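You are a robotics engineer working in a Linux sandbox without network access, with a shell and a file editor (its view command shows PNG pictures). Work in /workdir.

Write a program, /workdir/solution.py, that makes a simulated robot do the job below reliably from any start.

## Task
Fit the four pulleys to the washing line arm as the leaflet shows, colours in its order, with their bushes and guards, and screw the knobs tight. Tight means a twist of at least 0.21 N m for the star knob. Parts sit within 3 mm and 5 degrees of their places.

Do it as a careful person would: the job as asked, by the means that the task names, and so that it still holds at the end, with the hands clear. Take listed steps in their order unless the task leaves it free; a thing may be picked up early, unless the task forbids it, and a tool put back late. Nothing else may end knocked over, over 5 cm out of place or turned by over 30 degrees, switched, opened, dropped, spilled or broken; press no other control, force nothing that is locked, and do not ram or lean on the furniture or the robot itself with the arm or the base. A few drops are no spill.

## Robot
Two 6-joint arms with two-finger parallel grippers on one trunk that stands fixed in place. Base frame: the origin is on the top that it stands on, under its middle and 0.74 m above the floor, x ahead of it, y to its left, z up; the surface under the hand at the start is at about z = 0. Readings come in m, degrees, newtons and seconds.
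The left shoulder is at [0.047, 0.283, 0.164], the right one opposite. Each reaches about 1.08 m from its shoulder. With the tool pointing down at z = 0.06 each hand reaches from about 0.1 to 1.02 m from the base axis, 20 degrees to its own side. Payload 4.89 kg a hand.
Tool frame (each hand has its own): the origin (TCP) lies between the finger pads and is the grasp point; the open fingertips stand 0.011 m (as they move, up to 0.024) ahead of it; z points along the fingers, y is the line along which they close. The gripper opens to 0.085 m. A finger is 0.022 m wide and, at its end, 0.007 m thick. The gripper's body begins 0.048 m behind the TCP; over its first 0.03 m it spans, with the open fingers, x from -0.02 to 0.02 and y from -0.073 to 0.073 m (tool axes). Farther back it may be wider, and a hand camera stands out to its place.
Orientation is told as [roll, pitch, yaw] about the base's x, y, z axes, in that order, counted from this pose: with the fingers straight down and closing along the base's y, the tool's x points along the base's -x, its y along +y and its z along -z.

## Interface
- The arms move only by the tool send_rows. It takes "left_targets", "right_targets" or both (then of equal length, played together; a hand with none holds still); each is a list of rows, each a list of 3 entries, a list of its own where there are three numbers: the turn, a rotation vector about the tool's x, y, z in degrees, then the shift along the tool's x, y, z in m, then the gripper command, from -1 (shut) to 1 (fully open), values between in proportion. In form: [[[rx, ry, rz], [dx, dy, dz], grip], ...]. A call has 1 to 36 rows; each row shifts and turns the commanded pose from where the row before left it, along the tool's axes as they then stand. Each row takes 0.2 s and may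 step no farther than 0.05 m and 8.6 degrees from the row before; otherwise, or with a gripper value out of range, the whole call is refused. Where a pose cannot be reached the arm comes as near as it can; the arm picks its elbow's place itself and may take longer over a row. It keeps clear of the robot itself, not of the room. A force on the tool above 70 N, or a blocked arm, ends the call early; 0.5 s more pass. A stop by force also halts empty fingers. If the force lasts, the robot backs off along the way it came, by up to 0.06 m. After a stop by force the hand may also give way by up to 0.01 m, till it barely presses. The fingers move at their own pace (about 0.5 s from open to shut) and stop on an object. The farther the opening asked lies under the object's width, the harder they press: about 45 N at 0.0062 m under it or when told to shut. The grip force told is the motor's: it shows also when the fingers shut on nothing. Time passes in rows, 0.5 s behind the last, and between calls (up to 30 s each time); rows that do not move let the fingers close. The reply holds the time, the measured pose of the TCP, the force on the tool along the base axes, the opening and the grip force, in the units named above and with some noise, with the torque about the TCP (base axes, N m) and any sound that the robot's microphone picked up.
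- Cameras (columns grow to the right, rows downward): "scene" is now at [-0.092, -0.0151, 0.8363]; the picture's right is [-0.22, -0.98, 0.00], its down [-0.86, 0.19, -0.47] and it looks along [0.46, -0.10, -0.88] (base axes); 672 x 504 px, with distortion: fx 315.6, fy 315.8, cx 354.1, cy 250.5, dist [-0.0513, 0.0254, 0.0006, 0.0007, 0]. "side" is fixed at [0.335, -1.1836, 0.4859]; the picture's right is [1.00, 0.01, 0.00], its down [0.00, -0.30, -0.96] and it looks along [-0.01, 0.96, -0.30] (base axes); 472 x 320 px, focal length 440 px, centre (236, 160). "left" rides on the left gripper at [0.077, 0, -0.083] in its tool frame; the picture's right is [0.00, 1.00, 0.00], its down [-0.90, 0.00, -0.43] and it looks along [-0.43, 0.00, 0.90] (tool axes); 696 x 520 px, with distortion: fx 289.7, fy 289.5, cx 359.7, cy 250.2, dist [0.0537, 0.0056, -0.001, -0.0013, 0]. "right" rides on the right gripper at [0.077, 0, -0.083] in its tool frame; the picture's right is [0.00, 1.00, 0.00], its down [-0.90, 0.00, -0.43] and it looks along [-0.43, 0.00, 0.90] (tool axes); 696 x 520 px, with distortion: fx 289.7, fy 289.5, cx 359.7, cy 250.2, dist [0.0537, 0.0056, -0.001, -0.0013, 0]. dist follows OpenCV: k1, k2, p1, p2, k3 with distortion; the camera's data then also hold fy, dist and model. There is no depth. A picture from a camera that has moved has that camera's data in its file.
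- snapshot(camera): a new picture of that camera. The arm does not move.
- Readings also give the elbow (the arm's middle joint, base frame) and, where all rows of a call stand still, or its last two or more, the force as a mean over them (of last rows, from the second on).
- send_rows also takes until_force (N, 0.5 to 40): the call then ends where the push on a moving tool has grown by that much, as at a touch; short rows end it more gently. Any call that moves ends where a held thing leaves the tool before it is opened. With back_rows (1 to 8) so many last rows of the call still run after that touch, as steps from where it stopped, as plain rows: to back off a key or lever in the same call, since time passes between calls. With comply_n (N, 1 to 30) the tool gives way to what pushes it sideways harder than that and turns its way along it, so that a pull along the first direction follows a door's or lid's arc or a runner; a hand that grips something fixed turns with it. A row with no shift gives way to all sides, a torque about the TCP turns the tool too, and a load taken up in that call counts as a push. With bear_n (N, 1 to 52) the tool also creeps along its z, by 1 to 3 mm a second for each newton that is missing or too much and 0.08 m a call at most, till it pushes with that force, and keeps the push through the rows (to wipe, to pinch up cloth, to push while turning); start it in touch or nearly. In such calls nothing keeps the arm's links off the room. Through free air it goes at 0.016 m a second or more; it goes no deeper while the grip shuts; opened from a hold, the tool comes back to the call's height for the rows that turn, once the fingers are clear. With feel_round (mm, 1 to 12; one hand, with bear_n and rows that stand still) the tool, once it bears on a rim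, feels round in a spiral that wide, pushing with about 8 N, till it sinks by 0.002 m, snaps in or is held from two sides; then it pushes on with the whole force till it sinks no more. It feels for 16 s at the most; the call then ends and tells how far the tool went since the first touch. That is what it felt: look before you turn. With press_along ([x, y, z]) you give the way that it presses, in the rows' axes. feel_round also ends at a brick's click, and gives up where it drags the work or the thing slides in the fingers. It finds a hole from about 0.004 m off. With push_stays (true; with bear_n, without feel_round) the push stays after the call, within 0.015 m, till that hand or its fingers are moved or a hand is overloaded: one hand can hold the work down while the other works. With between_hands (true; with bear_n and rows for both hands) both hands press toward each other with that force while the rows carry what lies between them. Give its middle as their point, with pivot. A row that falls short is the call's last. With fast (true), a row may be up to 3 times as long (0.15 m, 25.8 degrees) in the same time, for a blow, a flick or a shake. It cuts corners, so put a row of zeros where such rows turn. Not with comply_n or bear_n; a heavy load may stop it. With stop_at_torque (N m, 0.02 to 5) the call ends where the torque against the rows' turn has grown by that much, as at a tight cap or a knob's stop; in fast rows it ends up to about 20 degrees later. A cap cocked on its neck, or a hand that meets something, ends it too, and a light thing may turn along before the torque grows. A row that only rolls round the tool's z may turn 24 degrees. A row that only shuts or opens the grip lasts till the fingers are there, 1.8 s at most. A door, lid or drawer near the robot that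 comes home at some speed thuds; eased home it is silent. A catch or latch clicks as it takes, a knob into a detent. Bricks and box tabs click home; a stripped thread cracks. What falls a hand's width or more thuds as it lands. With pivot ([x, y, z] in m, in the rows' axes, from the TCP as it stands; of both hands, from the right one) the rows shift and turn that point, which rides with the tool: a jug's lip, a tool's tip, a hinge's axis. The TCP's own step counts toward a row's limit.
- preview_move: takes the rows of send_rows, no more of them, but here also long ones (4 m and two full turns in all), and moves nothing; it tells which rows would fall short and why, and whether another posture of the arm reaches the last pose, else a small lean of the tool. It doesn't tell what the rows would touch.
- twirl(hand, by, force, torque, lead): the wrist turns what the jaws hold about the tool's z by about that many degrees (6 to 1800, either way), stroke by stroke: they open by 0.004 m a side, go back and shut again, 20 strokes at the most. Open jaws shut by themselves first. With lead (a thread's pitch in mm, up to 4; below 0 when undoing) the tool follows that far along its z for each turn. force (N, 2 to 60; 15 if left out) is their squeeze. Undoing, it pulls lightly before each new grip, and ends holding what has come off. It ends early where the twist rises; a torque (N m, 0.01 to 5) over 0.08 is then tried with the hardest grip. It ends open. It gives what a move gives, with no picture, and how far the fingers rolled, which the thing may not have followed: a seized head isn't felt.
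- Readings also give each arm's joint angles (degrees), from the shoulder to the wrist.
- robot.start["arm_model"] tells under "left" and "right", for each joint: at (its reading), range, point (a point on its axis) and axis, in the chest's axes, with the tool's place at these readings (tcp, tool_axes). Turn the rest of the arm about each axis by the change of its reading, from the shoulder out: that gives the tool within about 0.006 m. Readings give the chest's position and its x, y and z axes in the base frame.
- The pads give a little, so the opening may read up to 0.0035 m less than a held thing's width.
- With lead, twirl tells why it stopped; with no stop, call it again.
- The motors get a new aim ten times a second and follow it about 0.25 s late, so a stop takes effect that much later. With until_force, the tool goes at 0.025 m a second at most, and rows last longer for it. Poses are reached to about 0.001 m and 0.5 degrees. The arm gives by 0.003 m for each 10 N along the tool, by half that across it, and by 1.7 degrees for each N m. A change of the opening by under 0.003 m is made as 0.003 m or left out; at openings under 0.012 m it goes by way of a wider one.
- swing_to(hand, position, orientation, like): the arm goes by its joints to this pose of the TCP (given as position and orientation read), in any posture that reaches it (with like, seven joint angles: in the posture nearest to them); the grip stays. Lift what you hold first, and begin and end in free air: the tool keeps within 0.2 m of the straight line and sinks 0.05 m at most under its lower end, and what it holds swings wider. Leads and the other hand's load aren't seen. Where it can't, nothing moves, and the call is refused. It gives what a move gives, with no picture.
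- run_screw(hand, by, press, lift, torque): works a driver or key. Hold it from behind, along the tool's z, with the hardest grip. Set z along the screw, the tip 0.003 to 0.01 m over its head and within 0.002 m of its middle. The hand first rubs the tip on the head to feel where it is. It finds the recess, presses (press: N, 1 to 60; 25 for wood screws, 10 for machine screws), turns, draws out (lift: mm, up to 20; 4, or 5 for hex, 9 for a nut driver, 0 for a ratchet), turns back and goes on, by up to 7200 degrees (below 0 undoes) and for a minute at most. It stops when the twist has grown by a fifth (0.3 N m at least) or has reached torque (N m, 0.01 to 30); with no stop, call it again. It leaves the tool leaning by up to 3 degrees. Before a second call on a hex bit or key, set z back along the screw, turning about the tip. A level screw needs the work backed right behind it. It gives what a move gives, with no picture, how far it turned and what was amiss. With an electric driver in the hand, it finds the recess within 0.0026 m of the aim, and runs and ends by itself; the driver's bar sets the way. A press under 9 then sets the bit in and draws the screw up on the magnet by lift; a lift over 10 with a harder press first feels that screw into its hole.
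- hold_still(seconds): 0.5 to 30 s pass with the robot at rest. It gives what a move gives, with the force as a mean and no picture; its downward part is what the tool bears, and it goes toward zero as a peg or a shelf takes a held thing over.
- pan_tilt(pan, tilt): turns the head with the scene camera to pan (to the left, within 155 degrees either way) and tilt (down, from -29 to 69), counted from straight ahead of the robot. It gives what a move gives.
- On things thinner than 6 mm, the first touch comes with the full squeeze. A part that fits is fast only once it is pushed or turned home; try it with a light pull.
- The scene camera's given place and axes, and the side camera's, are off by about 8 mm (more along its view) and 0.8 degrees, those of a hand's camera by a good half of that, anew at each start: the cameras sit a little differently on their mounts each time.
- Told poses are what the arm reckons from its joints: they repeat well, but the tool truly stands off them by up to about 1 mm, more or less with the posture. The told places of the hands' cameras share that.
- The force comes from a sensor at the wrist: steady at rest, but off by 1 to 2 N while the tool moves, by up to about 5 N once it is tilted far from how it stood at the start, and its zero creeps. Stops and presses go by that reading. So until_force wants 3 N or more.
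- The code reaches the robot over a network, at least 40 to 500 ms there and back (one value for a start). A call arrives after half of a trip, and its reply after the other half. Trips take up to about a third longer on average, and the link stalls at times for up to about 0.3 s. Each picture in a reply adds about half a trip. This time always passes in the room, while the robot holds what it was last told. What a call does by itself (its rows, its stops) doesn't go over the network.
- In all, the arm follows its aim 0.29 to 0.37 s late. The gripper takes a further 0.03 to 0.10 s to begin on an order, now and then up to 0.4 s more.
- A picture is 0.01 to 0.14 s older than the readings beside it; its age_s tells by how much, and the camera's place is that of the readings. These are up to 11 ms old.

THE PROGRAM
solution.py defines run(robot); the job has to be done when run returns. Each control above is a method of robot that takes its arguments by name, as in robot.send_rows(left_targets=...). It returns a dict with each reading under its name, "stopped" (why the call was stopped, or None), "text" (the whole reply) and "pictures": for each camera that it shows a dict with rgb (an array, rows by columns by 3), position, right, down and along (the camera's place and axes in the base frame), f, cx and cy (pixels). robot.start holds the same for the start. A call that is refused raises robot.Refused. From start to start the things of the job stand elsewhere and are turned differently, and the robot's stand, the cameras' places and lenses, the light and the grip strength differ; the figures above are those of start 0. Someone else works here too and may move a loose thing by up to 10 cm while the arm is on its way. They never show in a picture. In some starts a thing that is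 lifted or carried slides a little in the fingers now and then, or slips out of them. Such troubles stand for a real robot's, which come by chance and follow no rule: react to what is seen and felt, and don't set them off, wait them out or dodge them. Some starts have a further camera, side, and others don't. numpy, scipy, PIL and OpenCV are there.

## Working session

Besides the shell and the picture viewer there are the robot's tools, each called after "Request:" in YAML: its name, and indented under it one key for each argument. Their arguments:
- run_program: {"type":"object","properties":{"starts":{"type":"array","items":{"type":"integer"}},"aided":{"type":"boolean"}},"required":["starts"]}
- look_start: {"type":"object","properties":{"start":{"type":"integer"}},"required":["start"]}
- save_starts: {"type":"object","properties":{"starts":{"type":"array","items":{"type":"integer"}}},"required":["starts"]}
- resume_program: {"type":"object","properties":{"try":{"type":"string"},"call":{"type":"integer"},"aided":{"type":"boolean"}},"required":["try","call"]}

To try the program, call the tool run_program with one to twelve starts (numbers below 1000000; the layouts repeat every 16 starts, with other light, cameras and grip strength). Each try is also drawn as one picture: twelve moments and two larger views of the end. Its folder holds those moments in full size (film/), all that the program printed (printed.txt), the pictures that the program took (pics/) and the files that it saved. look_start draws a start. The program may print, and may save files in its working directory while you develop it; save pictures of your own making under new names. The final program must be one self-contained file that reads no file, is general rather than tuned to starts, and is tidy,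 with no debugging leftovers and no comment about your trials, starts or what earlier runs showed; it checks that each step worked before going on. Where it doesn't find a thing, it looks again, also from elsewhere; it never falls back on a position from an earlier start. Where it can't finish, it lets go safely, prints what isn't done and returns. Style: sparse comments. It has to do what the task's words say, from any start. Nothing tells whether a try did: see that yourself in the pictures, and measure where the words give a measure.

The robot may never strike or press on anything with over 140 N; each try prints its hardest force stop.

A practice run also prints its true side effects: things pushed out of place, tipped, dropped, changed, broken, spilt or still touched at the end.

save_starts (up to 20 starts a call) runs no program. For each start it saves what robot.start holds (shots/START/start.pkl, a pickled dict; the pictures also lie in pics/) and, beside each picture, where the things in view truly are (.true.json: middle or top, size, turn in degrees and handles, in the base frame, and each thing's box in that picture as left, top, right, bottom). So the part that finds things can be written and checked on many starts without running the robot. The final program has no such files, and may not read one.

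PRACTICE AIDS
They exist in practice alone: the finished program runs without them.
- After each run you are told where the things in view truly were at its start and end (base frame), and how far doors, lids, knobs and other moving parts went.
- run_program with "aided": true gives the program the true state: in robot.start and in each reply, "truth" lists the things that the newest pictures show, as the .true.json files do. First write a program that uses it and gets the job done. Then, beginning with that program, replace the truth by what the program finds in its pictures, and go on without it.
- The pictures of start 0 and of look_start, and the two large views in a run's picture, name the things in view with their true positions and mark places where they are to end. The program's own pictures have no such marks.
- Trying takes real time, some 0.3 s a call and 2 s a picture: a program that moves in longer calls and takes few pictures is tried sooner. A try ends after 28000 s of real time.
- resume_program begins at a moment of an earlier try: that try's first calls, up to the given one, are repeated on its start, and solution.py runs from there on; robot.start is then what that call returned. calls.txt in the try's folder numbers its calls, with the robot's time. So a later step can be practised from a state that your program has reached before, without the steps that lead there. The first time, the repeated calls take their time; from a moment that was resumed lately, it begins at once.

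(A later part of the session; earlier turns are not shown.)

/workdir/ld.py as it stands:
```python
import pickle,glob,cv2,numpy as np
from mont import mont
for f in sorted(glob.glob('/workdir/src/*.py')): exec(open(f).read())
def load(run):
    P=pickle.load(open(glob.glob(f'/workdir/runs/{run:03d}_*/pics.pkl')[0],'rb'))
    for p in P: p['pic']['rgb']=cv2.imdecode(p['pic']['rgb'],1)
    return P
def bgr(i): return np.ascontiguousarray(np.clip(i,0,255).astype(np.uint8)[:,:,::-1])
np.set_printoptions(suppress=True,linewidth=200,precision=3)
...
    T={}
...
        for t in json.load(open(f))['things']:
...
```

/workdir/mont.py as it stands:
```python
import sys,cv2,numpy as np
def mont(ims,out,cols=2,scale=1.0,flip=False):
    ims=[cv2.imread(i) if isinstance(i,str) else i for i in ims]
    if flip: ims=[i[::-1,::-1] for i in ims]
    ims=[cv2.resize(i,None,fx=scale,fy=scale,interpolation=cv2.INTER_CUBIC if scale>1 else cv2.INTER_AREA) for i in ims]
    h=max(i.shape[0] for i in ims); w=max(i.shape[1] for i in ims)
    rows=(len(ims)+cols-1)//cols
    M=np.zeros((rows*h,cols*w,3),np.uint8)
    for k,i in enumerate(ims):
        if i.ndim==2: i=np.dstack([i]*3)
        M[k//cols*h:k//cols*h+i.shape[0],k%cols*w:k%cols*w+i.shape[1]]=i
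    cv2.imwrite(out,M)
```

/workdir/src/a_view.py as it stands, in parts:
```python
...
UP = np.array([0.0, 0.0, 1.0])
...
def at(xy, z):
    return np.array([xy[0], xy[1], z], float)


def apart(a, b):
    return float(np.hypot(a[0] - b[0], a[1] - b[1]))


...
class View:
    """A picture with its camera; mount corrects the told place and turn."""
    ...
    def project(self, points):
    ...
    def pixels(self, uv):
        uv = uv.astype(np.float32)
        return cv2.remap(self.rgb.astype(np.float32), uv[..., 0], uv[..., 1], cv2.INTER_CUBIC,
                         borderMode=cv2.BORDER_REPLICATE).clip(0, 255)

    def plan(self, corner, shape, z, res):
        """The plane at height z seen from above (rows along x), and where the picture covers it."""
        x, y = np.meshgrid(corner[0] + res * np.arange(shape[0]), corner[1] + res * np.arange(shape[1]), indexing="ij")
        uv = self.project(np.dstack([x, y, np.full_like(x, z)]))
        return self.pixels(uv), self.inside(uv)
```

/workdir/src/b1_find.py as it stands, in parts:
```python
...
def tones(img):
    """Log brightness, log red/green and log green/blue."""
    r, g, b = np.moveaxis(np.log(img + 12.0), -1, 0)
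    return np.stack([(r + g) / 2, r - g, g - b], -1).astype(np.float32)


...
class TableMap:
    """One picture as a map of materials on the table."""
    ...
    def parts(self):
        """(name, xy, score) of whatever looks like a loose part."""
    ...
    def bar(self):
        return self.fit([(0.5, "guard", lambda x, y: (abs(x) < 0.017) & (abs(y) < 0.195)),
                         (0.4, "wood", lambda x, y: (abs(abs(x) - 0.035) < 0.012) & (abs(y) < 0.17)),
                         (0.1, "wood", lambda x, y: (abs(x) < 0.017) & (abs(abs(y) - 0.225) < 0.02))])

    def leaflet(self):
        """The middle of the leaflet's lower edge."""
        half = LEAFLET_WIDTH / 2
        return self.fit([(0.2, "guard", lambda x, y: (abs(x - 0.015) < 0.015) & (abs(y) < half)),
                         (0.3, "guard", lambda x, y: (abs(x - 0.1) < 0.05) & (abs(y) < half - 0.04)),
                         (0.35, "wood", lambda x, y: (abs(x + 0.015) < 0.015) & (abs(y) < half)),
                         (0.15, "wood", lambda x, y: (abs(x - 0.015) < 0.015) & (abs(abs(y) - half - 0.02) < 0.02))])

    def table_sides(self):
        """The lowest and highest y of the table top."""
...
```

```bash
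cd /workdir; cat >> ld.py <<'EOF'
import json,time
def short(n): 
    a=n.split(); return a[0] if a[-1]=='pulley' else a[-1]
def truth(s):
    T={}
    for f in glob.glob(f'/workdir/shots/{s}/pics/*.true.json'):
        for t in json.load(open(f))['things']:
            if 'leaflet' not in t['name']: T[(short(t['name']),tuple(t['centre']))]=1
    return list(T)
def shot(s): return pickle.load(open(f'/workdir/shots/{s}/start.pkl','rb'))
EOF
cat > t.py <<'EOF'
from ld import *
ims=[]
for s in range(36):
    v=View(shot(s)['pictures']['scene']); T=truth(s); t=time.time()
    m=TableMap(v); F=m.parts(); t1=time.time()-t
    miss=[(n,c[:2]) for n,c in T if not any(n==k and apart(c,p)<0.04 for k,p,_ in F)]
    fp=[(k,p.round(2).tolist(),round(sc,2)) for k,p,sc in F if not any(n==k and apart(c,p)<0.04 for n,c in T)]
    m=TableMap(v,res=0.004); b=m.bar(); l=m.leaflet()
    print(s,'bar',b[0],'%.0f %.2f'%(np.degrees(b[1]),b[2]),'leaf',l[0],'%.0f %.2f'%(np.degrees(l[1]),l[2]),m.table_sides().round(2),'miss',' '.join('%s(%.2f,%.2f)'%(n[:2],*c) for n,c in miss),'FP',fp)
    a=l[1]; f=np.array([np.cos(a),np.sin(a),0]); r=np.cross(f,UP); up=f*np.sin(LEAFLET_LEAN)+UP*np.cos(LEAFLET_LEAN)
    u=np.arange(-0.24,0.24,0.0015); w=np.arange(0.35,-0.02,-0.0015)
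    ims.append(bgr(v.pixels(v.project(at(l[0],0.01)+u[None,:,None]*r+w[:,None,None]*up))))
print(t1,time.time()-t)
mont(ims[:14]+ims[16:18],'v/a.png',4)
EOF
python3 t.py
```

```text
0 bar [0.292 0.002] -1 0.98 leaf [ 0.54  -0.082] 0 0.97 [-0.59  0.59] miss  FP [('guard', [-0.09, -0.41], 0.42), ('guard', [-0.09, 0.43], 0.41), ('guard', [-0.01, -0.01], 0.44), ('guard', [0.01, -0.39], 0.4), ('guard', [0.01, -0.27], 0.56), ('guard', [0.02, 0.31], 0.53), ('guard', [0.06, 0.02], 0.71), ('guard', [0.11, 0.29], 0.48), ('guard', [0.29, -0.11], 0.61), ('guard', [0.29, -0.02], 0.55), ('guard', [0.29, 0.07], 0.59), ('guard', [0.29, -0.17], 0.7), ('guard', [0.29, 0.11], 0.53), ('guard', [0.3, 0.19], 0.66), ('guard', [0.56, -0.26], 0.48), ('guard', [0.57, 0.11], 0.49), ('knob', [-0.01, 0.41], 0.47), ('knob', [0.68, 0.59], 0.36)]
1 bar [ 0.32  -0.106] -1 0.96 leaf [ 0.568 -0.11 ] 0 0.98 [-0.64  0.5 ] miss gu(0.16,-0.49) FP [('guard', [-0.08, -0.36], 0.41), ('guard', [-0.08, -0.47], 0.39), ('guard', [-0.01, 0.33], 0.37), ('guard', [0.0, -0.01], 0.4), ('guard', [0.02, -0.83], 0.39), ('guard', [0.03, -0.43], 0.39), ('guard', [0.05, 0.3], 0.52), ('guard', [0.07, -0.83], 0.39), ('guard', [0.08, 0.01], 0.69), ('guard', [0.12, -0.83], 0.37), ('guard', [0.14, -0.27], 0.59), ('guard', [0.16, -0.83], 0.38), ('guard', [0.21, -0.83], 0.46), ('guard', [0.24, -0.31], 0.42), ('guard', [0.32, -0.22], 0.58), ('guard', [0.32, -0.04], 0.56), ('guard', [0.32, 0.07], 0.62), ('guard', [0.32, -0.29], 0.73), ('guard', [0.32, -0.17], 0.55), ('guard', [0.32, -0.13], 0.55), ('guard', [0.32, -0.09], 0.57), ('guard', [0.32, 0.02], 0.56), ('guard', [0.59, -0.3], 0.48), ('guard', [0.59, 0.08], 0.5), ('knob', [0.02, -0.38], 0.43), ('knob', [0.03, 0.04], 0.37), ('knob', [0.06, -0.36], 0.4), ('knob', [0.71, 0.5], 0.35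)]
2 bar [0.252 0.038] 1 0.95 leaf [0.48  0.062] 2 0.97 [-0.57  0.64] miss bl(0.27,0.49) FP [('guard', [-0.08, 0.0], 0.38), ('guard', [-0.06, -0.76], 0.39), ('guard', [-0.01, -0.03], 0.45), ('guard', [0.0, 0.42], 0.42), ('guard', [0.01, -0.3], 0.55), ('guard', [0.02, 0.3], 0.49), ('guard', [0.05, 0.0], 0.67), ('guard', [0.1, -0.28], 0.46), ('guard', [0.1, 0.29], 0.43), ('guard', [0.25, 0.11], 0.6), ('guard', [0.25, 0.18], 0.57), ('guard', [0.25, -0.07], 0.58), ('guard', [0.25, 0.01], 0.56), ('guard', [0.25, 0.23], 0.65), ('guard', [0.25, -0.14], 0.71), ('guard', [0.39, -0.59], 0.43), ('guard', [0.5, 0.25], 0.48), ('guard', [0.52, -0.13], 0.49), ('knob', [-0.01, -0.4], 0.44), ('knob', [0.27, 0.48], 0.5), ('knob', [0.65, 0.65], 0.39)]
3 bar [ 0.3   -0.026] 1 0.97 leaf [ 0.532 -0.006] 0 0.99 [-0.61  0.57] miss  FP [('guard', [-0.09, 0.39], 0.49), ('guard', [-0.08, -0.47], 0.44), ('guard', [-0.08, -0.43], 0.38), ('guard', [-0.08, -0.39], 0.37), ('guard', [-0.02, -0.33], 0.5), ('guard', [-0.02, -0.04], 0.39), ('guard', [0.05, -0.29], 0.46), ('guard', [0.06, -0.02], 0.63), ('guard', [0.12, 0.27], 0.48), ('guard', [0.29, 0.15], 0.62), ('guard', [0.3, 0.05], 0.58), ('guard', [0.3, -0.14], 0.6), ('guard', [0.3, -0.01], 0.58), ('guard', [0.3, 0.1], 0.54), ('guard', [0.3, -0.09], 0.55), ('guard', [0.3, -0.2], 0.72), ('guard', [0.56, 0.17], 0.48), ('guard', [0.57, -0.19], 0.48), ('knob', [-0.0, 0.38], 0.39), ('knob', [0.02, 0.02], 0.4), ('knob', [0.04, 0.33], 0.4)]
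4 bar [ 0.304 -0.114] 1 0.97 leaf [ 0.532 -0.154] 5 0.97 [-0.6   0.49] miss gu(0.28,-0.48) bl(0.20,-0.03) FP [('guard', [-0.09, -0.38], 0.46), ('guard', [-0.09, 0.35], 0.49), ('guard', [-0.09, 0.4], 0.37), ('guard', [-0.08, -0.48], 0.44), ('guard', [-0.01, -0.02], 0.44), ('guard', [0.0, 0.31], 0.51), ('guard', [0.04, -0.29], 0.52), ('guard', [0.06, 0.01], 0.69), ('guard', [0.09, 0.28], 0.51), ('guard', [0.2, -0.02], 0.94), ('guard', [0.3, -0.22], 0.56), ('guard', [0.3, -0.04], 0.58), ('guard', [0.31, -0.29], 0.75), ('guard', [0.31, -0.17], 0.54), ('guard', [0.31, -0.1], 0.57), ('guard', [0.31, 0.0], 0.56), ('guard', [0.31, 0.07], 0.65), ('guard', [0.54, 0.03], 0.51), ('guard', [0.58, -0.34], 0.45), ('knob', [-0.01, 0.41], 0.43), ('knob', [0.0, -0.39], 0.42), ('knob', [0.69, 0.49], 0.37)]
5 bar [ 0.304 -0.114] 1 0.96 leaf [ 0.548 -0.226] -3 0.98 [-0.59  0.48] miss gu(0.46,-0.56) gu(0.31,-0.47) FP [('guard', [-0.08, -0.38], 0.41), ('guard', [-0.08, -0.51], 0.43), ('guard', [-0.02, 0.31], 0.35), ('guard', [0.02, -0.42], 0.4), ('guard', [0.03, 0.29], 0.52), ('guard', [0.06, 0.0], 0.68), ('guard', [0.2, -0.28], 0.42), ('guard', [0.3, -0.22], 0.59), ('guard', [0.3, -0.05], 0.6), ('guard', [0.3, 0.07], 0.58), ('guard', [0.3, -0.28], 0.68), ('guard', [0.3, -0.16], 0.54), ('guard', [0.3, -0.1], 0.54), ('guard', [0.3, 0.02], 0.56), ('guard', [0.52, -0.57], 0.38), ('guard', [0.57, -0.41], 0.46), ('guard', [0.59, -0.04], 0.5), ('knob', [0.01, -0.39], 0.39), ('knob', [0.07, -0.36], 0.42)]
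6 bar [ 0.312 -0.014] -1 0.97 leaf [ 0.564 -0.118] -3 0.98 [-0.62  0.58] miss  FP [('guard', [-0.08, -0.32], 0.44), ('guard', [-0.08, -0.41], 0.44), ('guard', [-0.08, 0.42], 0.51), ('guard', [-0.0, -0.02], 0.39), ('guard', [0.02, -0.41], 0.37), ('guard', [0.02, -0.29], 0.55), ('guard', [0.03, 0.43], 0.36), ('guard', [0.04, 0.3], 0.54), ('guard', [0.07, 0.01], 0.68), ('guard', [0.13, 0.28], 0.45), ('guard', [0.31, -0.13], 0.58), ('guard', [0.31, -0.19], 0.73), ('guard', [0.31, -0.04], 0.56), ('guard', [0.31, 0.06], 0.59), ('guard', [0.31, 0.01], 0.54), ('guard', [0.31, 0.11], 0.53), ('guard', [0.32, 0.17], 0.66), ('guard', [0.58, -0.31], 0.47), ('guard', [0.6, 0.07], 0.5), ('knob', [0.71, 0.58], 0.36), ('knob', [0.8, 0.42], 0.36)]
7 bar [ 0.292 -0.002] 1 0.98 leaf [ 0.532 -0.002] -3 0.98 [-0.59  0.59] miss bu(0.09,0.30) bl(0.17,0.09) FP [('guard', [-0.09, 0.42], 0.42), ('guard', [-0.01, -0.28], 0.56), ('guard', [-0.01, -0.02], 0.46), ('guard', [0.06, 0.01], 0.69), ('guard', [0.11, 0.29], 0.55), ('guard', [0.16, 0.09], 0.85), ('guard', [0.2, 0.32], 0.4), ('guard', [0.29, 0.06], 0.59), ('guard', [0.29, -0.11], 0.58), ('guard', [0.29, 0.12], 0.57), ('guard', [0.29, 0.18], 0.64), ('guard', [0.29, -0.06], 0.55), ('guard', [0.29, 0.01], 0.56), ('guard', [0.3, -0.18], 0.7), ('guard', [0.39, -0.62], 0.52), ('guard', [0.55, -0.18], 0.49), ('guard', [0.57, 0.18], 0.48), ('knob', [-0.01, 0.4], 0.41), ('knob', [0.04, 0.36], 0.45), ('knob', [0.09, -0.36], 0.4)]
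8 bar [0.316 0.09 ] -1 0.97 leaf [0.568 0.142] -2 0.98 [-0.51  0.69] miss gr(0.11,0.26) re(0.23,0.45) bl(0.22,0.31) FP [('guard', [-0.08, 0.48], 0.47), ('guard', [0.02, -0.3], 0.45), ('guard', [0.07, 0.29], 0.53), ('guard', [0.07, 0.01], 0.69), ('guard', [0.09, -0.27], 0.48), ('guard', [0.16, 0.29], 0.42), ('guard', [0.24, 0.32], 0.55), ('guard', [0.31, -0.08], 0.69), ('guard', [0.31, -0.02], 0.6), ('guard', [0.32, 0.16], 0.61), ('guard', [0.32, 0.04], 0.56), ('guard', [0.32, 0.11], 0.52), ('guard', [0.32, 0.22], 0.56), ('guard', [0.32, 0.28], 0.67), ('guard', [0.59, -0.04], 0.5), ('guard', [0.6, 0.33], 0.46), ('knob', [0.03, 0.39], 0.4)]
9 bar [ 0.3  -0.11] 1 0.96 leaf [ 0.54  -0.198] -2 0.97 [-0.64  0.5 ] miss gu(0.13,-0.54) gu(0.17,-0.36) bl(0.40,-0.10) gu(0.24,-0.50) kn(0.29,-0.38) FP [('guard', [-0.09, -0.55], 0.49), ('guard', [-0.09, -0.37], 0.42), ('guard', [-0.02, 0.31], 0.54), ('guard', [-0.01, -0.02], 0.41), ('guard', [0.01, -0.44], 0.39), ('guard', [0.16, -0.29], 0.54), ('guard', [0.3, -0.23], 0.56), ('guard', [0.3, -0.04], 0.56), ('guard', [0.3, 0.07], 0.68), ('guard', [0.3, -0.1], 0.56), ('guard', [0.3, 0.01], 0.57), ('guard', [0.3, -0.29], 0.73), ('guard', [0.4, -0.1], 0.61), ('guard', [0.56, -0.39], 0.46), ('guard', [0.58, -0.01], 0.5), ('knob', [0.0, -0.38], 0.39), ('knob', [0.06, -0.36], 0.42), ('knob', [0.07, -0.01], 0.54), ('knob', [0.07, 0.02], 0.53), ('knob', [0.11, 0.41], 0.47), ('knob', [0.36, -0.82], 0.42)]
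10 bar [0.3   0.002] 1 0.96 leaf [ 0.528 -0.11 ] 0 0.99 [-0.61  0.6 ] miss bl(0.10,0.01) FP [('guard', [-0.09, -0.33], 0.47), ('guard', [-0.08, -0.5], 0.5), ('guard', [-0.08, -0.43], 0.38), ('guard', [-0.01, -0.02], 0.44), ('guard', [-0.0, 0.3], 0.51), ('guard', [0.01, -0.29], 0.54), ('guard', [0.01, -0.42], 0.37), ('guard', [0.06, -0.01], 0.41), ('guard', [0.08, 0.28], 0.5), ('guard', [0.1, -0.27], 0.43), ('guard', [0.1, 0.01], 0.61), ('guard', [0.3, 0.06], 0.59), ('guard', [0.3, -0.12], 0.59), ('guard', [0.3, 0.01], 0.57), ('guard', [0.3, 0.11], 0.56), ('guard', [0.3, -0.07], 0.55), ('guard', [0.3, 0.18], 0.65), ('guard', [0.3, -0.19], 0.7), ('guard', [0.55, -0.3], 0.47), ('guard', [0.56, 0.08], 0.5), ('knob', [0.1, -0.7], 0.4), ('knob', [0.69, 0.6], 0.43)]
11 bar [ 0.308 -0.122] 1 0.96 leaf [ 0.56  -0.198] 3 0.98 [-0.6   0.48] miss bl(0.45,0.02) gu(0.37,-0.52) FP [('guard', [-0.08, -0.48], 0.46), ('guard', [-0.08, -0.41], 0.36), ('guard', [-0.08, -0.36], 0.43), ('guard', [-0.02, 0.31], 0.39), ('guard', [-0.0, -0.03], 0.39), ('guard', [0.02, -0.43], 0.42), ('guard', [0.04, 0.28], 0.5), ('guard', [0.31, -0.23], 0.54), ('guard', [0.31, -0.05], 0.58), ('guard', [0.31, 0.01], 0.59), ('guard', [0.31, -0.3], 0.75), ('guard', [0.31, -0.15], 0.56), ('guard', [0.31, -0.1], 0.55), ('guard', [0.31, 0.06], 0.54), ('guard', [0.45, 0.01], 0.64), ('guard', [0.58, -0.01], 0.52), ('guard', [0.6, -0.38], 0.46), ('knob', [0.01, -0.4], 0.36), ('knob', [0.05, -0.37], 0.4), ('knob', [0.08, -0.02], 0.53), ('knob', [0.08, 0.01], 0.54)]
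12 bar [0.316 0.102] 1 0.94 leaf [0.572 0.122] -2 0.97 [-0.53  0.7 ] miss gr(0.34,0.50) re(0.20,0.30) FP [('guard', [-0.08, -0.3], 0.43), ('guard', [-0.08, 0.49], 0.51), ('guard', [-0.08, 0.61], 0.39), ('guard', [-0.08, -0.36], 0.43), ('guard', [-0.01, -0.32], 0.5), ('guard', [0.0, -0.03], 0.45), ('guard', [0.05, 0.39], 0.35), ('guard', [0.07, 0.01], 0.69), ('guard', [0.15, 0.31], 0.48), ('guard', [0.25, 0.35], 0.42), ('guard', [0.31, 0.29], 0.66), ('guard', [0.32, -0.02], 0.54), ('guard', [0.32, 0.04], 0.58), ('guard', [0.32, 0.17], 0.58), ('guard', [0.32, -0.08], 0.72), ('guard', [0.32, 0.1], 0.54), ('guard', [0.32, 0.22], 0.58), ('guard', [0.41, -0.55], 0.54), ('guard', [0.59, -0.07], 0.5), ('guard', [0.6, 0.32], 0.47), ('knob', [0.01, 0.41], 0.4)]
13 bar [ 0.316 -0.114] 1 0.96 leaf [ 0.56  -0.138] 2 0.99 [-0.69  0.49] miss bl(0.42,0.09) FP [('guard', [-0.08, 0.36], 0.35), ('guard', [-0.08, -0.51], 0.44), ('guard', [-0.08, -0.34], 0.45), ('guard', [-0.02, -0.83], 0.49), ('guard', [-0.01, 0.32], 0.41), ('guard', [0.01, -0.02], 0.44), ('guard', [0.05, 0.28], 0.52), ('guard', [0.08, -0.83], 0.4), ('guard', [0.08, 0.0], 0.71), ('guard', [0.11, -0.27], 0.57), ('guard', [0.31, -0.21], 0.57), ('guard', [0.31, -0.04], 0.58), ('guard', [0.32, 0.01], 0.57), ('guard', [0.32, -0.29], 0.76), ('guard', [0.32, -0.17], 0.53), ('guard', [0.32, -0.1], 0.58), ('guard', [0.32, 0.06], 0.59), ('guard', [0.43, 0.09], 0.57), ('guard', [0.58, 0.05], 0.5), ('guard', [0.59, -0.32], 0.47), ('knob', [0.02, -0.39], 0.38), ('knob', [0.06, -0.36], 0.37), ('knob', [0.7, 0.49], 0.37)]
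14 bar [0.304 0.002] 1 0.96 leaf [0.54  0.014] 0 0.99 [-0.59  0.6 ] miss bl(0.32,0.45) FP [('guard', [-0.09, 0.43], 0.49), ('guard', [-0.09, 0.5], 0.39), ('guard', [-0.08, -0.39], 0.55), ('guard', [-0.01, -0.01], 0.43), ('guard', [0.01, 0.32], 0.49), ('guard', [0.02, -0.41], 0.4), ('guard', [0.05, -0.27], 0.55), ('guard', [0.09, 0.29], 0.42), ('guard', [0.3, -0.11], 0.58), ('guard', [0.3, -0.06], 0.55), ('guard', [0.3, -0.02], 0.56), ('guard', [0.3, 0.07], 0.59), ('guard', [0.3, 0.19], 0.62), ('guard', [0.3, -0.17], 0.74), ('guard', [0.31, 0.13], 0.56), ('guard', [0.33, 0.47], 0.51), ('guard', [0.56, -0.17], 0.49), ('guard', [0.57, 0.2], 0.48), ('knob', [-0.01, 0.43], 0.47), ('knob', [0.01, -0.36], 0.4), ('knob', [0.08, 0.0], 0.54), ('knob', [0.08, 0.03], 0.53)]
15 bar [0.252 0.038] 1 0.95 leaf [ 0.496 -0.038] 0 0.98 [-0.57  0.64] miss bl(0.13,0.26) FP [('guard', [-0.02, -0.02], 0.39), ('guard', [-0.01, -0.31], 0.52), ('guard', [0.01, 0.43], 0.36), ('guard', [0.02, 0.3], 0.54), ('guard', [0.07, -0.27], 0.44), ('guard', [0.13, 0.27], 0.46), ('guard', [0.25, -0.07], 0.61), ('guard', [0.25, 0.03], 0.56), ('guard', [0.25, 0.11], 0.57), ('guard', [0.25, 0.16], 0.56), ('guard', [0.25, 0.23], 0.63), ('guard', [0.25, -0.14], 0.72), ('guard', [0.52, 0.15], 0.49), ('guard', [0.52, -0.22], 0.48), ('knob', [-0.01, 0.4], 0.42), ('knob', [0.07, -0.01], 0.54), ('knob', [0.07, 0.02], 0.53)]
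16 bar [ 0.316 -0.014] 1 0.96 leaf [ 0.572 -0.086] 0 0.98 [-0.61  0.59] miss  FP [('guard', [-0.08, -0.45], 0.43), ('guard', [-0.08, 0.41], 0.52), ('guard', [-0.08, -0.32], 0.46), ('guard', [0.01, -0.02], 0.45), ('guard', [0.01, 0.3], 0.51), ('guard', [0.02, -0.29], 0.54), ('guard', [0.03, -0.42], 0.37), ('guard', [0.07, 0.0], 0.69), ('guard', [0.09, 0.28], 0.45), ('guard', [0.11, -0.27], 0.44), ('guard', [0.32, -0.12], 0.58), ('guard', [0.32, 0.06], 0.58), ('guard', [0.32, -0.19], 0.74), ('guard', [0.32, -0.07], 0.54), ('guard', [0.32, 0.0], 0.56), ('guard', [0.32, 0.11], 0.54), ('guard', [0.32, 0.17], 0.66), ('guard', [0.6, -0.27], 0.48), ('guard', [0.6, 0.1], 0.49), ('knob', [0.13, -0.7], 0.36)]
17 bar [ 0.312 -0.114] -1 0.95 leaf [ 0.56  -0.126] 0 0.98 [-0.73  0.49] miss gu(0.16,-0.49) FP [('guard', [-0.08, -0.49], 0.47), ('guard', [-0.08, -0.39], 0.44), ('guard', [-0.08, 0.43], 0.37), ('guard', [-0.02, 0.33], 0.4), ('guard', [0.0, -0.02], 0.44), ('guard', [0.01, -0.44], 0.45), ('guard', [0.05, 0.29], 0.53), ('guard', [0.07, 0.0], 0.71), ('guard', [0.09, -0.28], 0.49), ('guard', [0.2, -0.31], 0.41), ('guard', [0.31, -0.05], 0.59), ('guard', [0.31, -0.23], 0.58), ('guard', [0.31, -0.15], 0.56), ('guard', [0.31, 0.01], 0.56), ('guard', [0.31, 0.07], 0.62), ('guard', [0.31, -0.3], 0.76), ('guard', [0.31, -0.1], 0.55), ('guard', [0.59, 0.07], 0.5), ('guard', [0.59, -0.31], 0.46), ('knob', [0.0, -0.41], 0.37)]
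18 bar [0.248 0.042] 1 0.96 leaf [0.476 0.062] 0 0.97 [-0.57  0.64] miss bl(0.27,0.49) FP [('guard', [-0.08, 0.0], 0.37), ('guard', [-0.01, -0.02], 0.46), ('guard', [0.0, -0.42], 0.39), ('guard', [0.01, -0.29], 0.57), ('guard', [0.01, 0.42], 0.37), ('guard', [0.02, 0.3], 0.55), ('guard', [0.05, 0.0], 0.69), ('guard', [0.1, -0.28], 0.44), ('guard', [0.11, 0.29], 0.46), ('guard', [0.25, -0.07], 0.6), ('guard', [0.25, 0.11], 0.57), ('guard', [0.25, -0.02], 0.52), ('guard', [0.25, 0.16], 0.54), ('guard', [0.25, -0.14], 0.67), ('guard', [0.25, 0.06], 0.54), ('guard', [0.25, 0.23], 0.64), ('guard', [0.36, -0.59], 0.52), ('guard', [0.5, 0.25], 0.48), ('guard', [0.51, -0.13], 0.49), ('knob', [0.26, 0.48], 0.57), ('knob', [0.28, 0.51], 0.52)]
19 bar [ 0.312 -0.002] 1 0.96 leaf [0.552 0.014] 0 0.99 [-0.56  0.61] miss ye(0.17,0.37) FP [('guard', [-0.08, 0.48], 0.36), ('guard', [-0.08, 0.51], 0.36), ('guard', [-0.08, 0.43], 0.51), ('guard', [-0.08, -0.41], 0.4), ('guard', [-0.08, -0.45], 0.43), ('guard', [-0.03, -0.58], 0.51), ('guard', [-0.02, -0.31], 0.38), ('guard', [-0.01, -0.01], 0.36), ('guard', [0.05, -0.27], 0.48), ('guard', [0.07, 0.01], 0.68), ('guard', [0.09, 0.3], 0.54), ('guard', [0.31, 0.07], 0.59), ('guard', [0.31, -0.12], 0.59), ('guard', [0.31, -0.03], 0.55), ('guard', [0.31, 0.18], 0.63), ('guard', [0.31, -0.18], 0.72), ('guard', [0.31, -0.06], 0.55), ('guard', [0.31, 0.02], 0.57), ('guard', [0.31, 0.12], 0.57), ('guard', [0.58, 0.2], 0.49), ('guard', [0.58, -0.17], 0.49), ('knob', [0.04, 0.37], 0.47), ('knob', [0.7, 0.61], 0.42)]
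20 bar [ 0.312 -0.102] -1 0.96 leaf [ 0.54  -0.138] 4 0.98 [-0.69  0.53] miss bl(0.20,-0.03) FP [('guard', [-0.08, -0.46], 0.46), ('guard', [-0.08, -0.34], 0.46), ('guard', [-0.08, 0.37], 0.51), ('guard', [0.0, -0.01], 0.4), ('guard', [0.01, 0.32], 0.51), ('guard', [0.02, -0.28], 0.55), ('guard', [0.1, 0.3], 0.48), ('guard', [0.21, -0.01], 0.92), ('guard', [0.31, -0.28], 0.75), ('guard', [0.31, -0.21], 0.57), ('guard', [0.31, -0.08], 0.56), ('guard', [0.31, -0.03], 0.59), ('guard', [0.31, -0.13], 0.56), ('guard', [0.31, 0.03], 0.57), ('guard', [0.31, 0.08], 0.64), ('guard', [0.55, 0.05], 0.51), ('guard', [0.58, -0.33], 0.45), ('knob', [0.01, -0.38], 0.43), ('knob', [0.02, 0.05], 0.41), ('knob', [0.09, 0.0], 0.54), ('knob', [0.09, 0.03], 0.54), ('knob', [0.71, 0.51], 0.4)]
21 bar [ 0.304 -0.118] 1 0.95 leaf [ 0.556 -0.23 ] -2 0.96 [-0.68  0.51] miss gu(0.15,-0.32) bl(0.47,0.26) kn(0.24,-0.60) FP [('guard', [-0.09, -0.47], 0.47), ('guard', [-0.09, -0.4], 0.46), ('guard', [-0.04, -0.7], 0.52), ('guard', [-0.04, 0.33], 0.37), ('guard', [-0.02, -0.02], 0.43), ('guard', [0.01, -0.43], 0.61), ('guard', [0.03, 0.29], 0.54), ('guard', [0.13, -0.29], 0.55), ('guard', [0.14, -0.7], 0.55), ('guard', [0.22, -0.72], 0.54), ('guard', [0.24, -0.34], 0.46), ('guard', [0.3, -0.22], 0.58), ('guard', [0.3, -0.14], 0.57), ('guard', [0.3, -0.04], 0.58), ('guard', [0.3, 0.01], 0.6), ('guard', [0.3, 0.07], 0.62), ('guard', [0.31, -0.29], 0.75), ('guard', [0.47, 0.28], 0.48), ('guard', [0.58, -0.42], 0.46), ('guard', [0.59, -0.04], 0.51), ('knob', [0.0, -0.39], 0.43), ('knob', [0.01, -0.03], 0.36), ('knob', [0.05, -0.37], 0.47), ('knob', [0.07, -0.01], 0.52), ('knob', [0.07, 0.02], 0.53)]
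22 bar [ 0.3   -0.006] -1 0.98 leaf [ 0.544 -0.114] -3 0.99 [-0.6   0.58] miss  FP [('guard', [-0.08, 0.42], 0.48), ('guard', [-0.01, -0.28], 0.55), ('guard', [-0.0, -0.01], 0.44), ('guard', [0.03, 0.42], 0.38), ('guard', [0.03, 0.3], 0.54), ('guard', [0.07, 0.01], 0.7), ('guard', [0.11, 0.29], 0.49), ('guard', [0.3, -0.12], 0.59), ('guard', [0.3, -0.18], 0.73), ('guard', [0.3, -0.05], 0.53), ('guard', [0.3, 0.06], 0.6), ('guard', [0.3, 0.01], 0.55), ('guard', [0.31, 0.17], 0.65), ('guard', [0.56, -0.3], 0.48), ('guard', [0.58, 0.07], 0.49)]
23 bar [ 0.308 -0.018] -1 0.96 leaf [ 0.556 -0.022] -4 0.98 [-0.6   0.58] miss bl(0.17,0.09) FP [('guard', [-0.09, -0.42], 0.49), ('guard', [-0.08, 0.42], 0.49), ('guard', [-0.03, -0.32], 0.41), ('guard', [-0.01, -0.03], 0.43), ('guard', [0.04, -0.28], 0.49), ('guard', [0.07, 0.0], 0.69), ('guard', [0.1, 0.29], 0.54), ('guard', [0.17, 0.08], 0.95), ('guard', [0.19, 0.31], 0.42), ('guard', [0.3, -0.13], 0.58), ('guard', [0.31, -0.2], 0.72), ('guard', [0.31, -0.08], 0.56), ('guard', [0.31, 0.05], 0.58), ('guard', [0.31, 0.17], 0.63), ('guard', [0.31, -0.01], 0.57), ('guard', [0.31, 0.1], 0.55), ('guard', [0.57, -0.21], 0.49), ('guard', [0.6, 0.17], 0.47), ('knob', [0.01, 0.4], 0.39), ('knob', [0.04, 0.36], 0.42)]
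24 bar [0.304 0.082] 1 0.95 leaf [0.556 0.134] 0 0.98 [-0.53  0.68] miss gr(0.11,0.26) bl(0.22,0.31) FP [('guard', [-0.09, 0.48], 0.41), ('guard', [-0.01, -0.03], 0.45), ('guard', [0.03, -0.3], 0.56), ('guard', [0.05, 0.28], 0.52), ('guard', [0.06, -0.0], 0.69), ('guard', [0.22, 0.31], 0.58), ('guard', [0.3, -0.03], 0.6), ('guard', [0.3, 0.15], 0.59), ('guard', [0.3, -0.1], 0.72), ('guard', [0.3, 0.02], 0.56), ('guard', [0.3, 0.1], 0.54), ('guard', [0.3, 0.21], 0.56), ('guard', [0.3, 0.28], 0.67), ('guard', [0.4, -0.56], 0.52), ('guard', [0.58, -0.05], 0.51), ('guard', [0.58, 0.33], 0.46)]
25 bar [ 0.312 -0.11 ] 1 0.96 leaf [ 0.556 -0.202] 0 0.97 [-0.65  0.51] miss gu(0.13,-0.54) gu(0.17,-0.36) gu(0.24,-0.50) kn(0.29,-0.38) FP [('guard', [-0.08, -0.35], 0.4), ('guard', [-0.08, -0.52], 0.45), ('guard', [-0.08, -0.43], 0.36), ('guard', [-0.01, -0.02], 0.4), ('guard', [0.02, -0.44], 0.37), ('guard', [0.03, 0.29], 0.54), ('guard', [0.06, 0.0], 0.63), ('guard', [0.17, -0.29], 0.56), ('guard', [0.31, 0.07], 0.64), ('guard', [0.31, -0.04], 0.58), ('guard', [0.31, 0.01], 0.54), ('guard', [0.31, -0.22], 0.56), ('guard', [0.31, -0.09], 0.58), ('guard', [0.31, -0.17], 0.56), ('guard', [0.32, -0.29], 0.72), ('guard', [0.58, -0.39], 0.46), ('guard', [0.59, -0.01], 0.51), ('knob', [0.01, -0.4], 0.38), ('knob', [0.07, -0.37], 0.41), ('knob', [0.39, -0.83], 0.42), ('knob', [0.7, 0.51], 0.36)]
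26 bar [ 0.304 -0.014] 1 0.95 leaf [ 0.532 -0.13 ] 0 0.98 [-0.61  0.58] miss bl(0.10,0.01) FP [('guard', [-0.09, -0.53], 0.48), ('guard', [-0.09, -0.33], 0.48), ('guard', [-0.09, 0.41], 0.5), ('guard', [-0.09, 0.51], 0.38), ('guard', [-0.08, -0.42], 0.46), ('guard', [-0.01, -0.04], 0.43), ('guard', [0.01, 0.42], 0.36), ('guard', [0.02, -0.45], 0.37), ('guard', [0.02, 0.29], 0.51), ('guard', [0.04, -0.31], 0.5), ('guard', [0.06, -0.02], 0.45), ('guard', [0.1, -0.0], 0.63), ('guard', [0.11, 0.27], 0.44), ('guard', [0.14, -0.82], 0.46), ('guard', [0.3, 0.16], 0.64), ('guard', [0.3, -0.14], 0.56), ('guard', [0.3, 0.04], 0.57), ('guard', [0.3, 0.11], 0.58), ('guard', [0.31, -0.2], 0.74), ('guard', [0.31, -0.09], 0.57), ('guard', [0.31, -0.0], 0.56), ('guard', [0.55, -0.31], 0.48), ('guard', [0.56, 0.06], 0.5), ('knob', [0.0, -0.41], 0.39), ('knob', [0.0, 0.02], 0.36), ('knob', [0.69, 0.58], 0.4)]
27 bar [ 0.316 -0.126] -1 0.96 leaf [ 0.564 -0.206] 2 0.97 [-0.67  0.47] miss bl(0.45,0.02) gu(0.25,-0.62) FP [('guard', [-0.08, -0.38], 0.44), ('guard', [-0.08, -0.49], 0.45), ('guard', [-0.08, -0.45], 0.36), ('guard', [-0.08, 0.35], 0.46), ('guard', [-0.01, 0.31], 0.48), ('guard', [0.0, -0.03], 0.43), ('guard', [0.06, 0.27], 0.53), ('guard', [0.07, -0.01], 0.68), ('guard', [0.09, -0.29], 0.54), ('guard', [0.31, -0.24], 0.58), ('guard', [0.31, -0.06], 0.58), ('guard', [0.31, -0.31], 0.76), ('guard', [0.31, -0.13], 0.56), ('guard', [0.31, 0.01], 0.55), ('guard', [0.31, 0.05], 0.6), ('guard', [0.46, 0.01], 0.65), ('guard', [0.58, -0.02], 0.52), ('guard', [0.6, -0.4], 0.46), ('knob', [0.01, -0.42], 0.4), ('knob', [0.03, -0.38], 0.38), ('knob', [0.7, 0.47], 0.36)]
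28 bar [0.308 0.094] 1 0.97 leaf [0.548 0.118] 0 0.99 [-0.5   0.68] miss re(0.20,0.30) bl(0.43,0.30) FP [('guard', [-0.08, 0.48], 0.49), ('guard', [-0.08, 0.54], 0.36), ('guard', [-0.08, 0.59], 0.36), ('guard', [-0.08, -0.26], 0.45), ('guard', [-0.08, -0.4], 0.44), ('guard', [-0.08, -0.35], 0.36), ('guard', [-0.0, -0.31], 0.51), ('guard', [0.01, -0.03], 0.46), ('guard', [0.07, 0.0], 0.68), ('guard', [0.1, 0.28], 0.58), ('guard', [0.2, 0.31], 0.44), ('guard', [0.3, 0.17], 0.57), ('guard', [0.3, 0.21], 0.54), ('guard', [0.31, -0.02], 0.59), ('guard', [0.31, 0.1], 0.54), ('guard', [0.31, 0.28], 0.66), ('guard', [0.31, -0.08], 0.69), ('guard', [0.43, 0.31], 0.46), ('guard', [0.57, -0.06], 0.5), ('guard', [0.58, 0.3], 0.46), ('knob', [0.01, 0.41], 0.39), ('knob', [0.05, 0.36], 0.39), ('knob', [0.58, 0.69], 0.36), ('knob', [0.69, 0.68], 0.47)]
29 bar [ 0.308 -0.134] 1 0.96 leaf [ 0.552 -0.162] 2 0.98 [-0.67  0.43] miss gu(0.30,-0.47) bl(0.42,0.09) FP [('guard', [-0.09, -0.49], 0.46), ('guard', [-0.09, -0.39], 0.44), ('guard', [-0.0, -0.03], 0.44), ('guard', [0.01, -0.42], 0.46), ('guard', [0.01, 0.28], 0.45), ('guard', [0.06, -0.02], 0.57), ('guard', [0.14, -0.3], 0.55), ('guard', [0.3, -0.24], 0.59), ('guard', [0.3, -0.06], 0.59), ('guard', [0.31, -0.31], 0.75), ('guard', [0.31, -0.16], 0.55), ('guard', [0.31, 0.05], 0.63), ('guard', [0.31, -0.11], 0.55), ('guard', [0.42, 0.07], 0.64), ('guard', [0.57, 0.03], 0.5), ('guard', [0.58, -0.35], 0.47), ('knob', [0.05, -0.38], 0.54)]
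30 bar [ 0.316 -0.026] 1 0.96 leaf [ 0.552 -0.01 ] 1 0.98 [-0.61  0.58] miss bl(0.32,0.45) FP [('guard', [-0.08, -0.46], 0.46), ('guard', [-0.08, -0.42], 0.4), ('guard', [-0.08, -0.32], 0.46), ('guard', [-0.08, 0.41], 0.51), ('guard', [-0.08, 0.47], 0.36), ('guard', [0.0, -0.03], 0.43), ('guard', [0.0, 0.3], 0.51), ('guard', [0.05, -0.3], 0.5), ('guard', [0.07, -0.01], 0.5), ('guard', [0.09, 0.27], 0.46), ('guard', [0.31, 0.05], 0.61), ('guard', [0.31, -0.14], 0.58), ('guard', [0.31, -0.02], 0.56), ('guard', [0.31, 0.16], 0.62), ('guard', [0.32, -0.2], 0.75), ('guard', [0.32, -0.08], 0.57), ('guard', [0.32, 0.1], 0.47), ('guard', [0.58, 0.18], 0.49), ('guard', [0.58, -0.2], 0.49), ('knob', [0.01, -0.4], 0.4), ('knob', [0.32, 0.43], 0.52), ('knob', [0.34, 0.45], 0.51)]
31 bar [0.264 0.034] -1 0.96 leaf [ 0.508 -0.05 ] 0 0.98 [-0.58  0.62] miss bl(0.13,0.26) FP [('guard', [-0.01, -0.32], 0.53), ('guard', [-0.0, 0.63], 0.41), ('guard', [0.01, -0.04], 0.5), ('guard', [0.04, 0.28], 0.56), ('guard', [0.07, -0.28], 0.43), ('guard', [0.07, -0.01], 0.69), ('guard', [0.14, 0.26], 0.63), ('guard', [0.26, -0.08], 0.61), ('guard', [0.26, -0.15], 0.69), ('guard', [0.26, -0.03], 0.53), ('guard', [0.26, 0.1], 0.63), ('guard', [0.26, 0.17], 0.55), ('guard', [0.27, 0.04], 0.48), ('guard', [0.27, 0.22], 0.63), ('guard', [0.53, -0.24], 0.47), ('guard', [0.54, 0.14], 0.49), ('knob', [0.01, 0.38], 0.45)]
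32 bar [ 0.312 -0.002] 1 0.96 leaf [ 0.568 -0.074] 0 0.98 [-0.56  0.61] miss gu(0.17,-0.33) FP [('guard', [-0.09, 0.42], 0.49), ('guard', [-0.08, 0.53], 0.39), ('guard', [-0.08, -0.41], 0.46), ('guard', [-0.08, -0.32], 0.45), ('guard', [0.0, -0.01], 0.45), ('guard', [0.0, 0.32], 0.51), ('guard', [0.07, -0.28], 0.51), ('guard', [0.07, 0.02], 0.69), ('guard', [0.09, 0.3], 0.52), ('guard', [0.31, -0.11], 0.59), ('guard', [0.31, 0.07], 0.6), ('guard', [0.31, 0.19], 0.64), ('guard', [0.31, -0.06], 0.56), ('guard', [0.31, 0.02], 0.55), ('guard', [0.31, 0.13], 0.57), ('guard', [0.31, -0.18], 0.71), ('guard', [0.59, -0.26], 0.48), ('guard', [0.6, 0.12], 0.49), ('knob', [0.01, -0.39], 0.42)]
33 bar [ 0.3  -0.11] 1 0.96 leaf [ 0.544 -0.11 ] 0 0.99 [-0.67  0.46] miss gu(0.16,-0.49) FP [('guard', [-0.09, -0.41], 0.44), ('guard', [-0.04, -0.83], 0.36), ('guard', [-0.02, 0.32], 0.43), ('guard', [-0.01, -0.03], 0.45), ('guard', [0.01, -0.83], 0.37), ('guard', [0.05, 0.28], 0.47), ('guard', [0.05, 0.0], 0.66), ('guard', [0.09, -0.83], 0.36), ('guard', [0.11, -0.28], 0.55), ('guard', [0.12, -0.83], 0.35), ('guard', [0.2, -0.31], 0.41), ('guard', [0.22, -0.83], 0.35), ('guard', [0.3, -0.22], 0.57), ('guard', [0.3, -0.04], 0.61), ('guard', [0.3, 0.07], 0.61), ('guard', [0.3, -0.28], 0.74), ('guard', [0.3, -0.17], 0.54), ('guard', [0.3, -0.11], 0.54), ('guard', [0.57, 0.07], 0.5), ('guard', [0.57, -0.3], 0.47), ('knob', [-0.0, -0.4], 0.45), ('knob', [0.03, -0.36], 0.42)]
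34 bar [0.26  0.042] 1 0.96 leaf [0.488 0.062] 2 0.97 [-0.56  0.59] miss bl(0.27,0.49) FP [('guard', [0.0, -0.03], 0.43), ('guard', [0.02, 0.41], 0.41), ('guard', [0.02, -0.29], 0.55), ('guard', [0.02, 0.3], 0.5), ('guard', [0.03, -0.42], 0.36), ('guard', [0.07, 0.0], 0.68), ('guard', [0.1, 0.28], 0.41), ('guard', [0.11, -0.28], 0.44), ('guard', [0.26, 0.1], 0.58), ('guard', [0.26, 0.16], 0.59), ('guard', [0.26, -0.07], 0.61), ('guard', [0.26, -0.01], 0.54), ('guard', [0.26, 0.05], 0.52), ('guard', [0.26, -0.14], 0.67), ('guard', [0.26, 0.23], 0.62), ('guard', [0.51, 0.25], 0.48), ('guard', [0.52, -0.12], 0.49)]
35 bar [ 0.308 -0.006] 1 0.98 leaf [0.544 0.006] 0 1.00 [-0.6   0.58] miss bl(0.39,0.16) ye(0.17,0.37) FP [('guard', [-0.08, 0.42], 0.5), ('guard', [-0.08, -0.4], 0.44), ('guard', [0.01, -0.02], 0.45), ('guard', [0.04, -0.27], 0.52), ('guard', [0.07, 0.01], 0.7), ('guard', [0.12, 0.28], 0.58), ('guard', [0.22, 0.32], 0.42), ('guard', [0.31, -0.12], 0.55), ('guard', [0.31, 0.06], 0.61), ('guard', [0.31, 0.17], 0.59), ('guard', [0.31, -0.18], 0.69), ('guard', [0.31, -0.06], 0.55), ('guard', [0.31, 0.12], 0.56), ('guard', [0.31, -0.01], 0.53), ('guard', [0.39, 0.17], 0.53), ('guard', [0.45, -0.62], 0.47), ('guard', [0.57, 0.19], 0.48), ('guard', [0.57, -0.17], 0.49), ('knob', [0.01, 0.4], 0.41), ('knob', [0.06, 0.36], 0.4), ('knob', [0.69, 0.58], 0.44)]
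0.43775177001953125 1.2338972091674805
```

View /workdir/v/a.png

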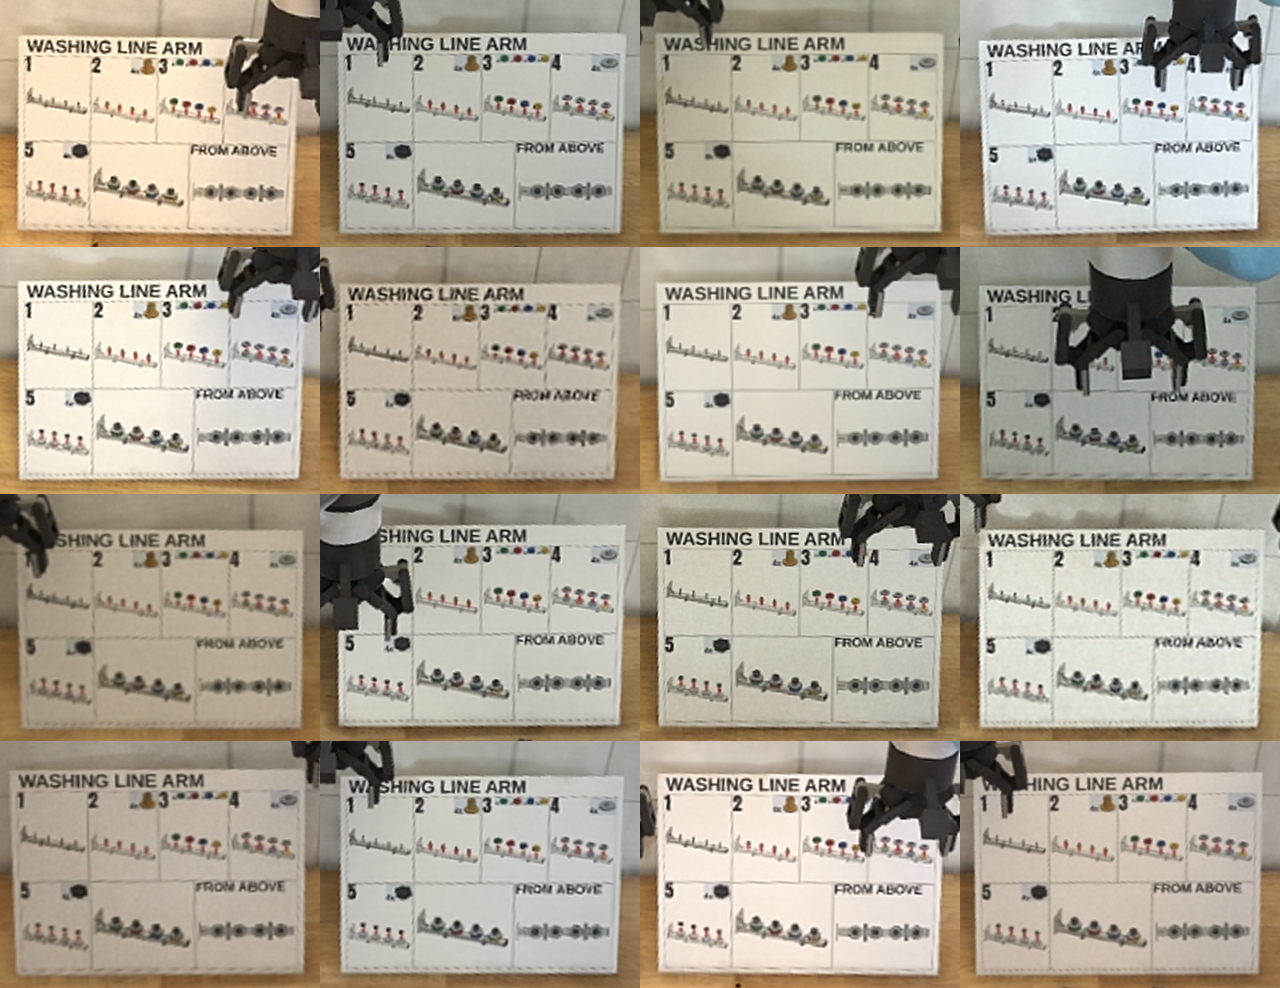

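```bash
cd /workdir
cat > t.py <<'EOF'
from ld import *
S={}
for s in range(36):
    T=truth(s)
    for cam in ('scene','left','right'):
        v=View(shot(s)['pictures'][cam]); m=TableMap(v,res=0.005)
        S.setdefault('woodabs',[]).append(m.wood)
        t=tones(cv2.GaussianBlur(v.rgb.astype(np.float32),(0,0),0.7))
        if cam!='scene': continue
        for th in json.load(open(f'shots/{s}/pics/000_{cam}.true.json'))['things']:
            c=th['centre']
            if min(apart(c,(0.1,0.45)),apart(c,(0.1,-0.45)))<0.33 or apart(c,(0,0))<0.12 or abs(c[1])>0.45: continue
            l,tp,r,b=th['box']; w=(r-l)//5;h=(b-tp)//5
            S.setdefault(short(th['name']),[]).append(np.median(t[tp+h:b-h,l+w:r-w].reshape(-1,3),0)-m.wood)
        img,val=v.plan((0.1,-0.25),(100,125),0,0.004); tt=tones(img).reshape(-1,3)-m.wood
        S.setdefault('wood+',[]).append(np.percentile(tt,95,axis=0)); S.setdefault('wood-',[]).append(np.percentile(tt,25,axis=0))
for k,a in S.items():
    a=np.array(a); print(k,len(a),*[np.percentile(a[:,i],[0,50,100]).round(2) for i in range(3)])
EOF
python3 t.py
```

```text
woodabs 108 [4.65 5.02 5.46] [0.13 0.22 0.28] [0.26 0.39 0.49]
bush 109 [-0.56 -0.35  0.1 ] [0.06 0.13 0.16] [0.26 0.55 0.7 ]
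blue 25 [-0.8  -0.7  -0.48] [-0.58 -0.55 -0.48] [-0.8  -0.78 -0.71]
guard 49 [-0.23 -0.1   0.37] [-0.25 -0.2  -0.14] [-0.37 -0.32 -0.22]
yellow 22 [-0.02  0.21  0.35] [-0.1  -0.    0.03] [0.59 0.72 0.81]
knob 104 [-1.15 -0.95 -0.62] [-0.2  -0.13 -0.07] [-0.36 -0.26 -0.19]
wood+ 36 [0.19 0.25 0.32] [0.02 0.05 0.06] [0.06 0.08 0.1 ]
wood- 36 [-0.09 -0.02  0.09] [-0.03 -0.02 -0.01] [-0.04 -0.02 -0.  ]
red 17 [-0.5  -0.38 -0.25] [0.59 0.73 0.78] [-0.28 -0.25 -0.21]
green 15 [-0.69 -0.47 -0.35] [-0.78 -0.7  -0.66] [-0.    0.06  0.12]
leaflet 2 [0.25 0.3  0.34] [-0.21 -0.2  -0.2 ] [-0.33 -0.32 -0.31]
```

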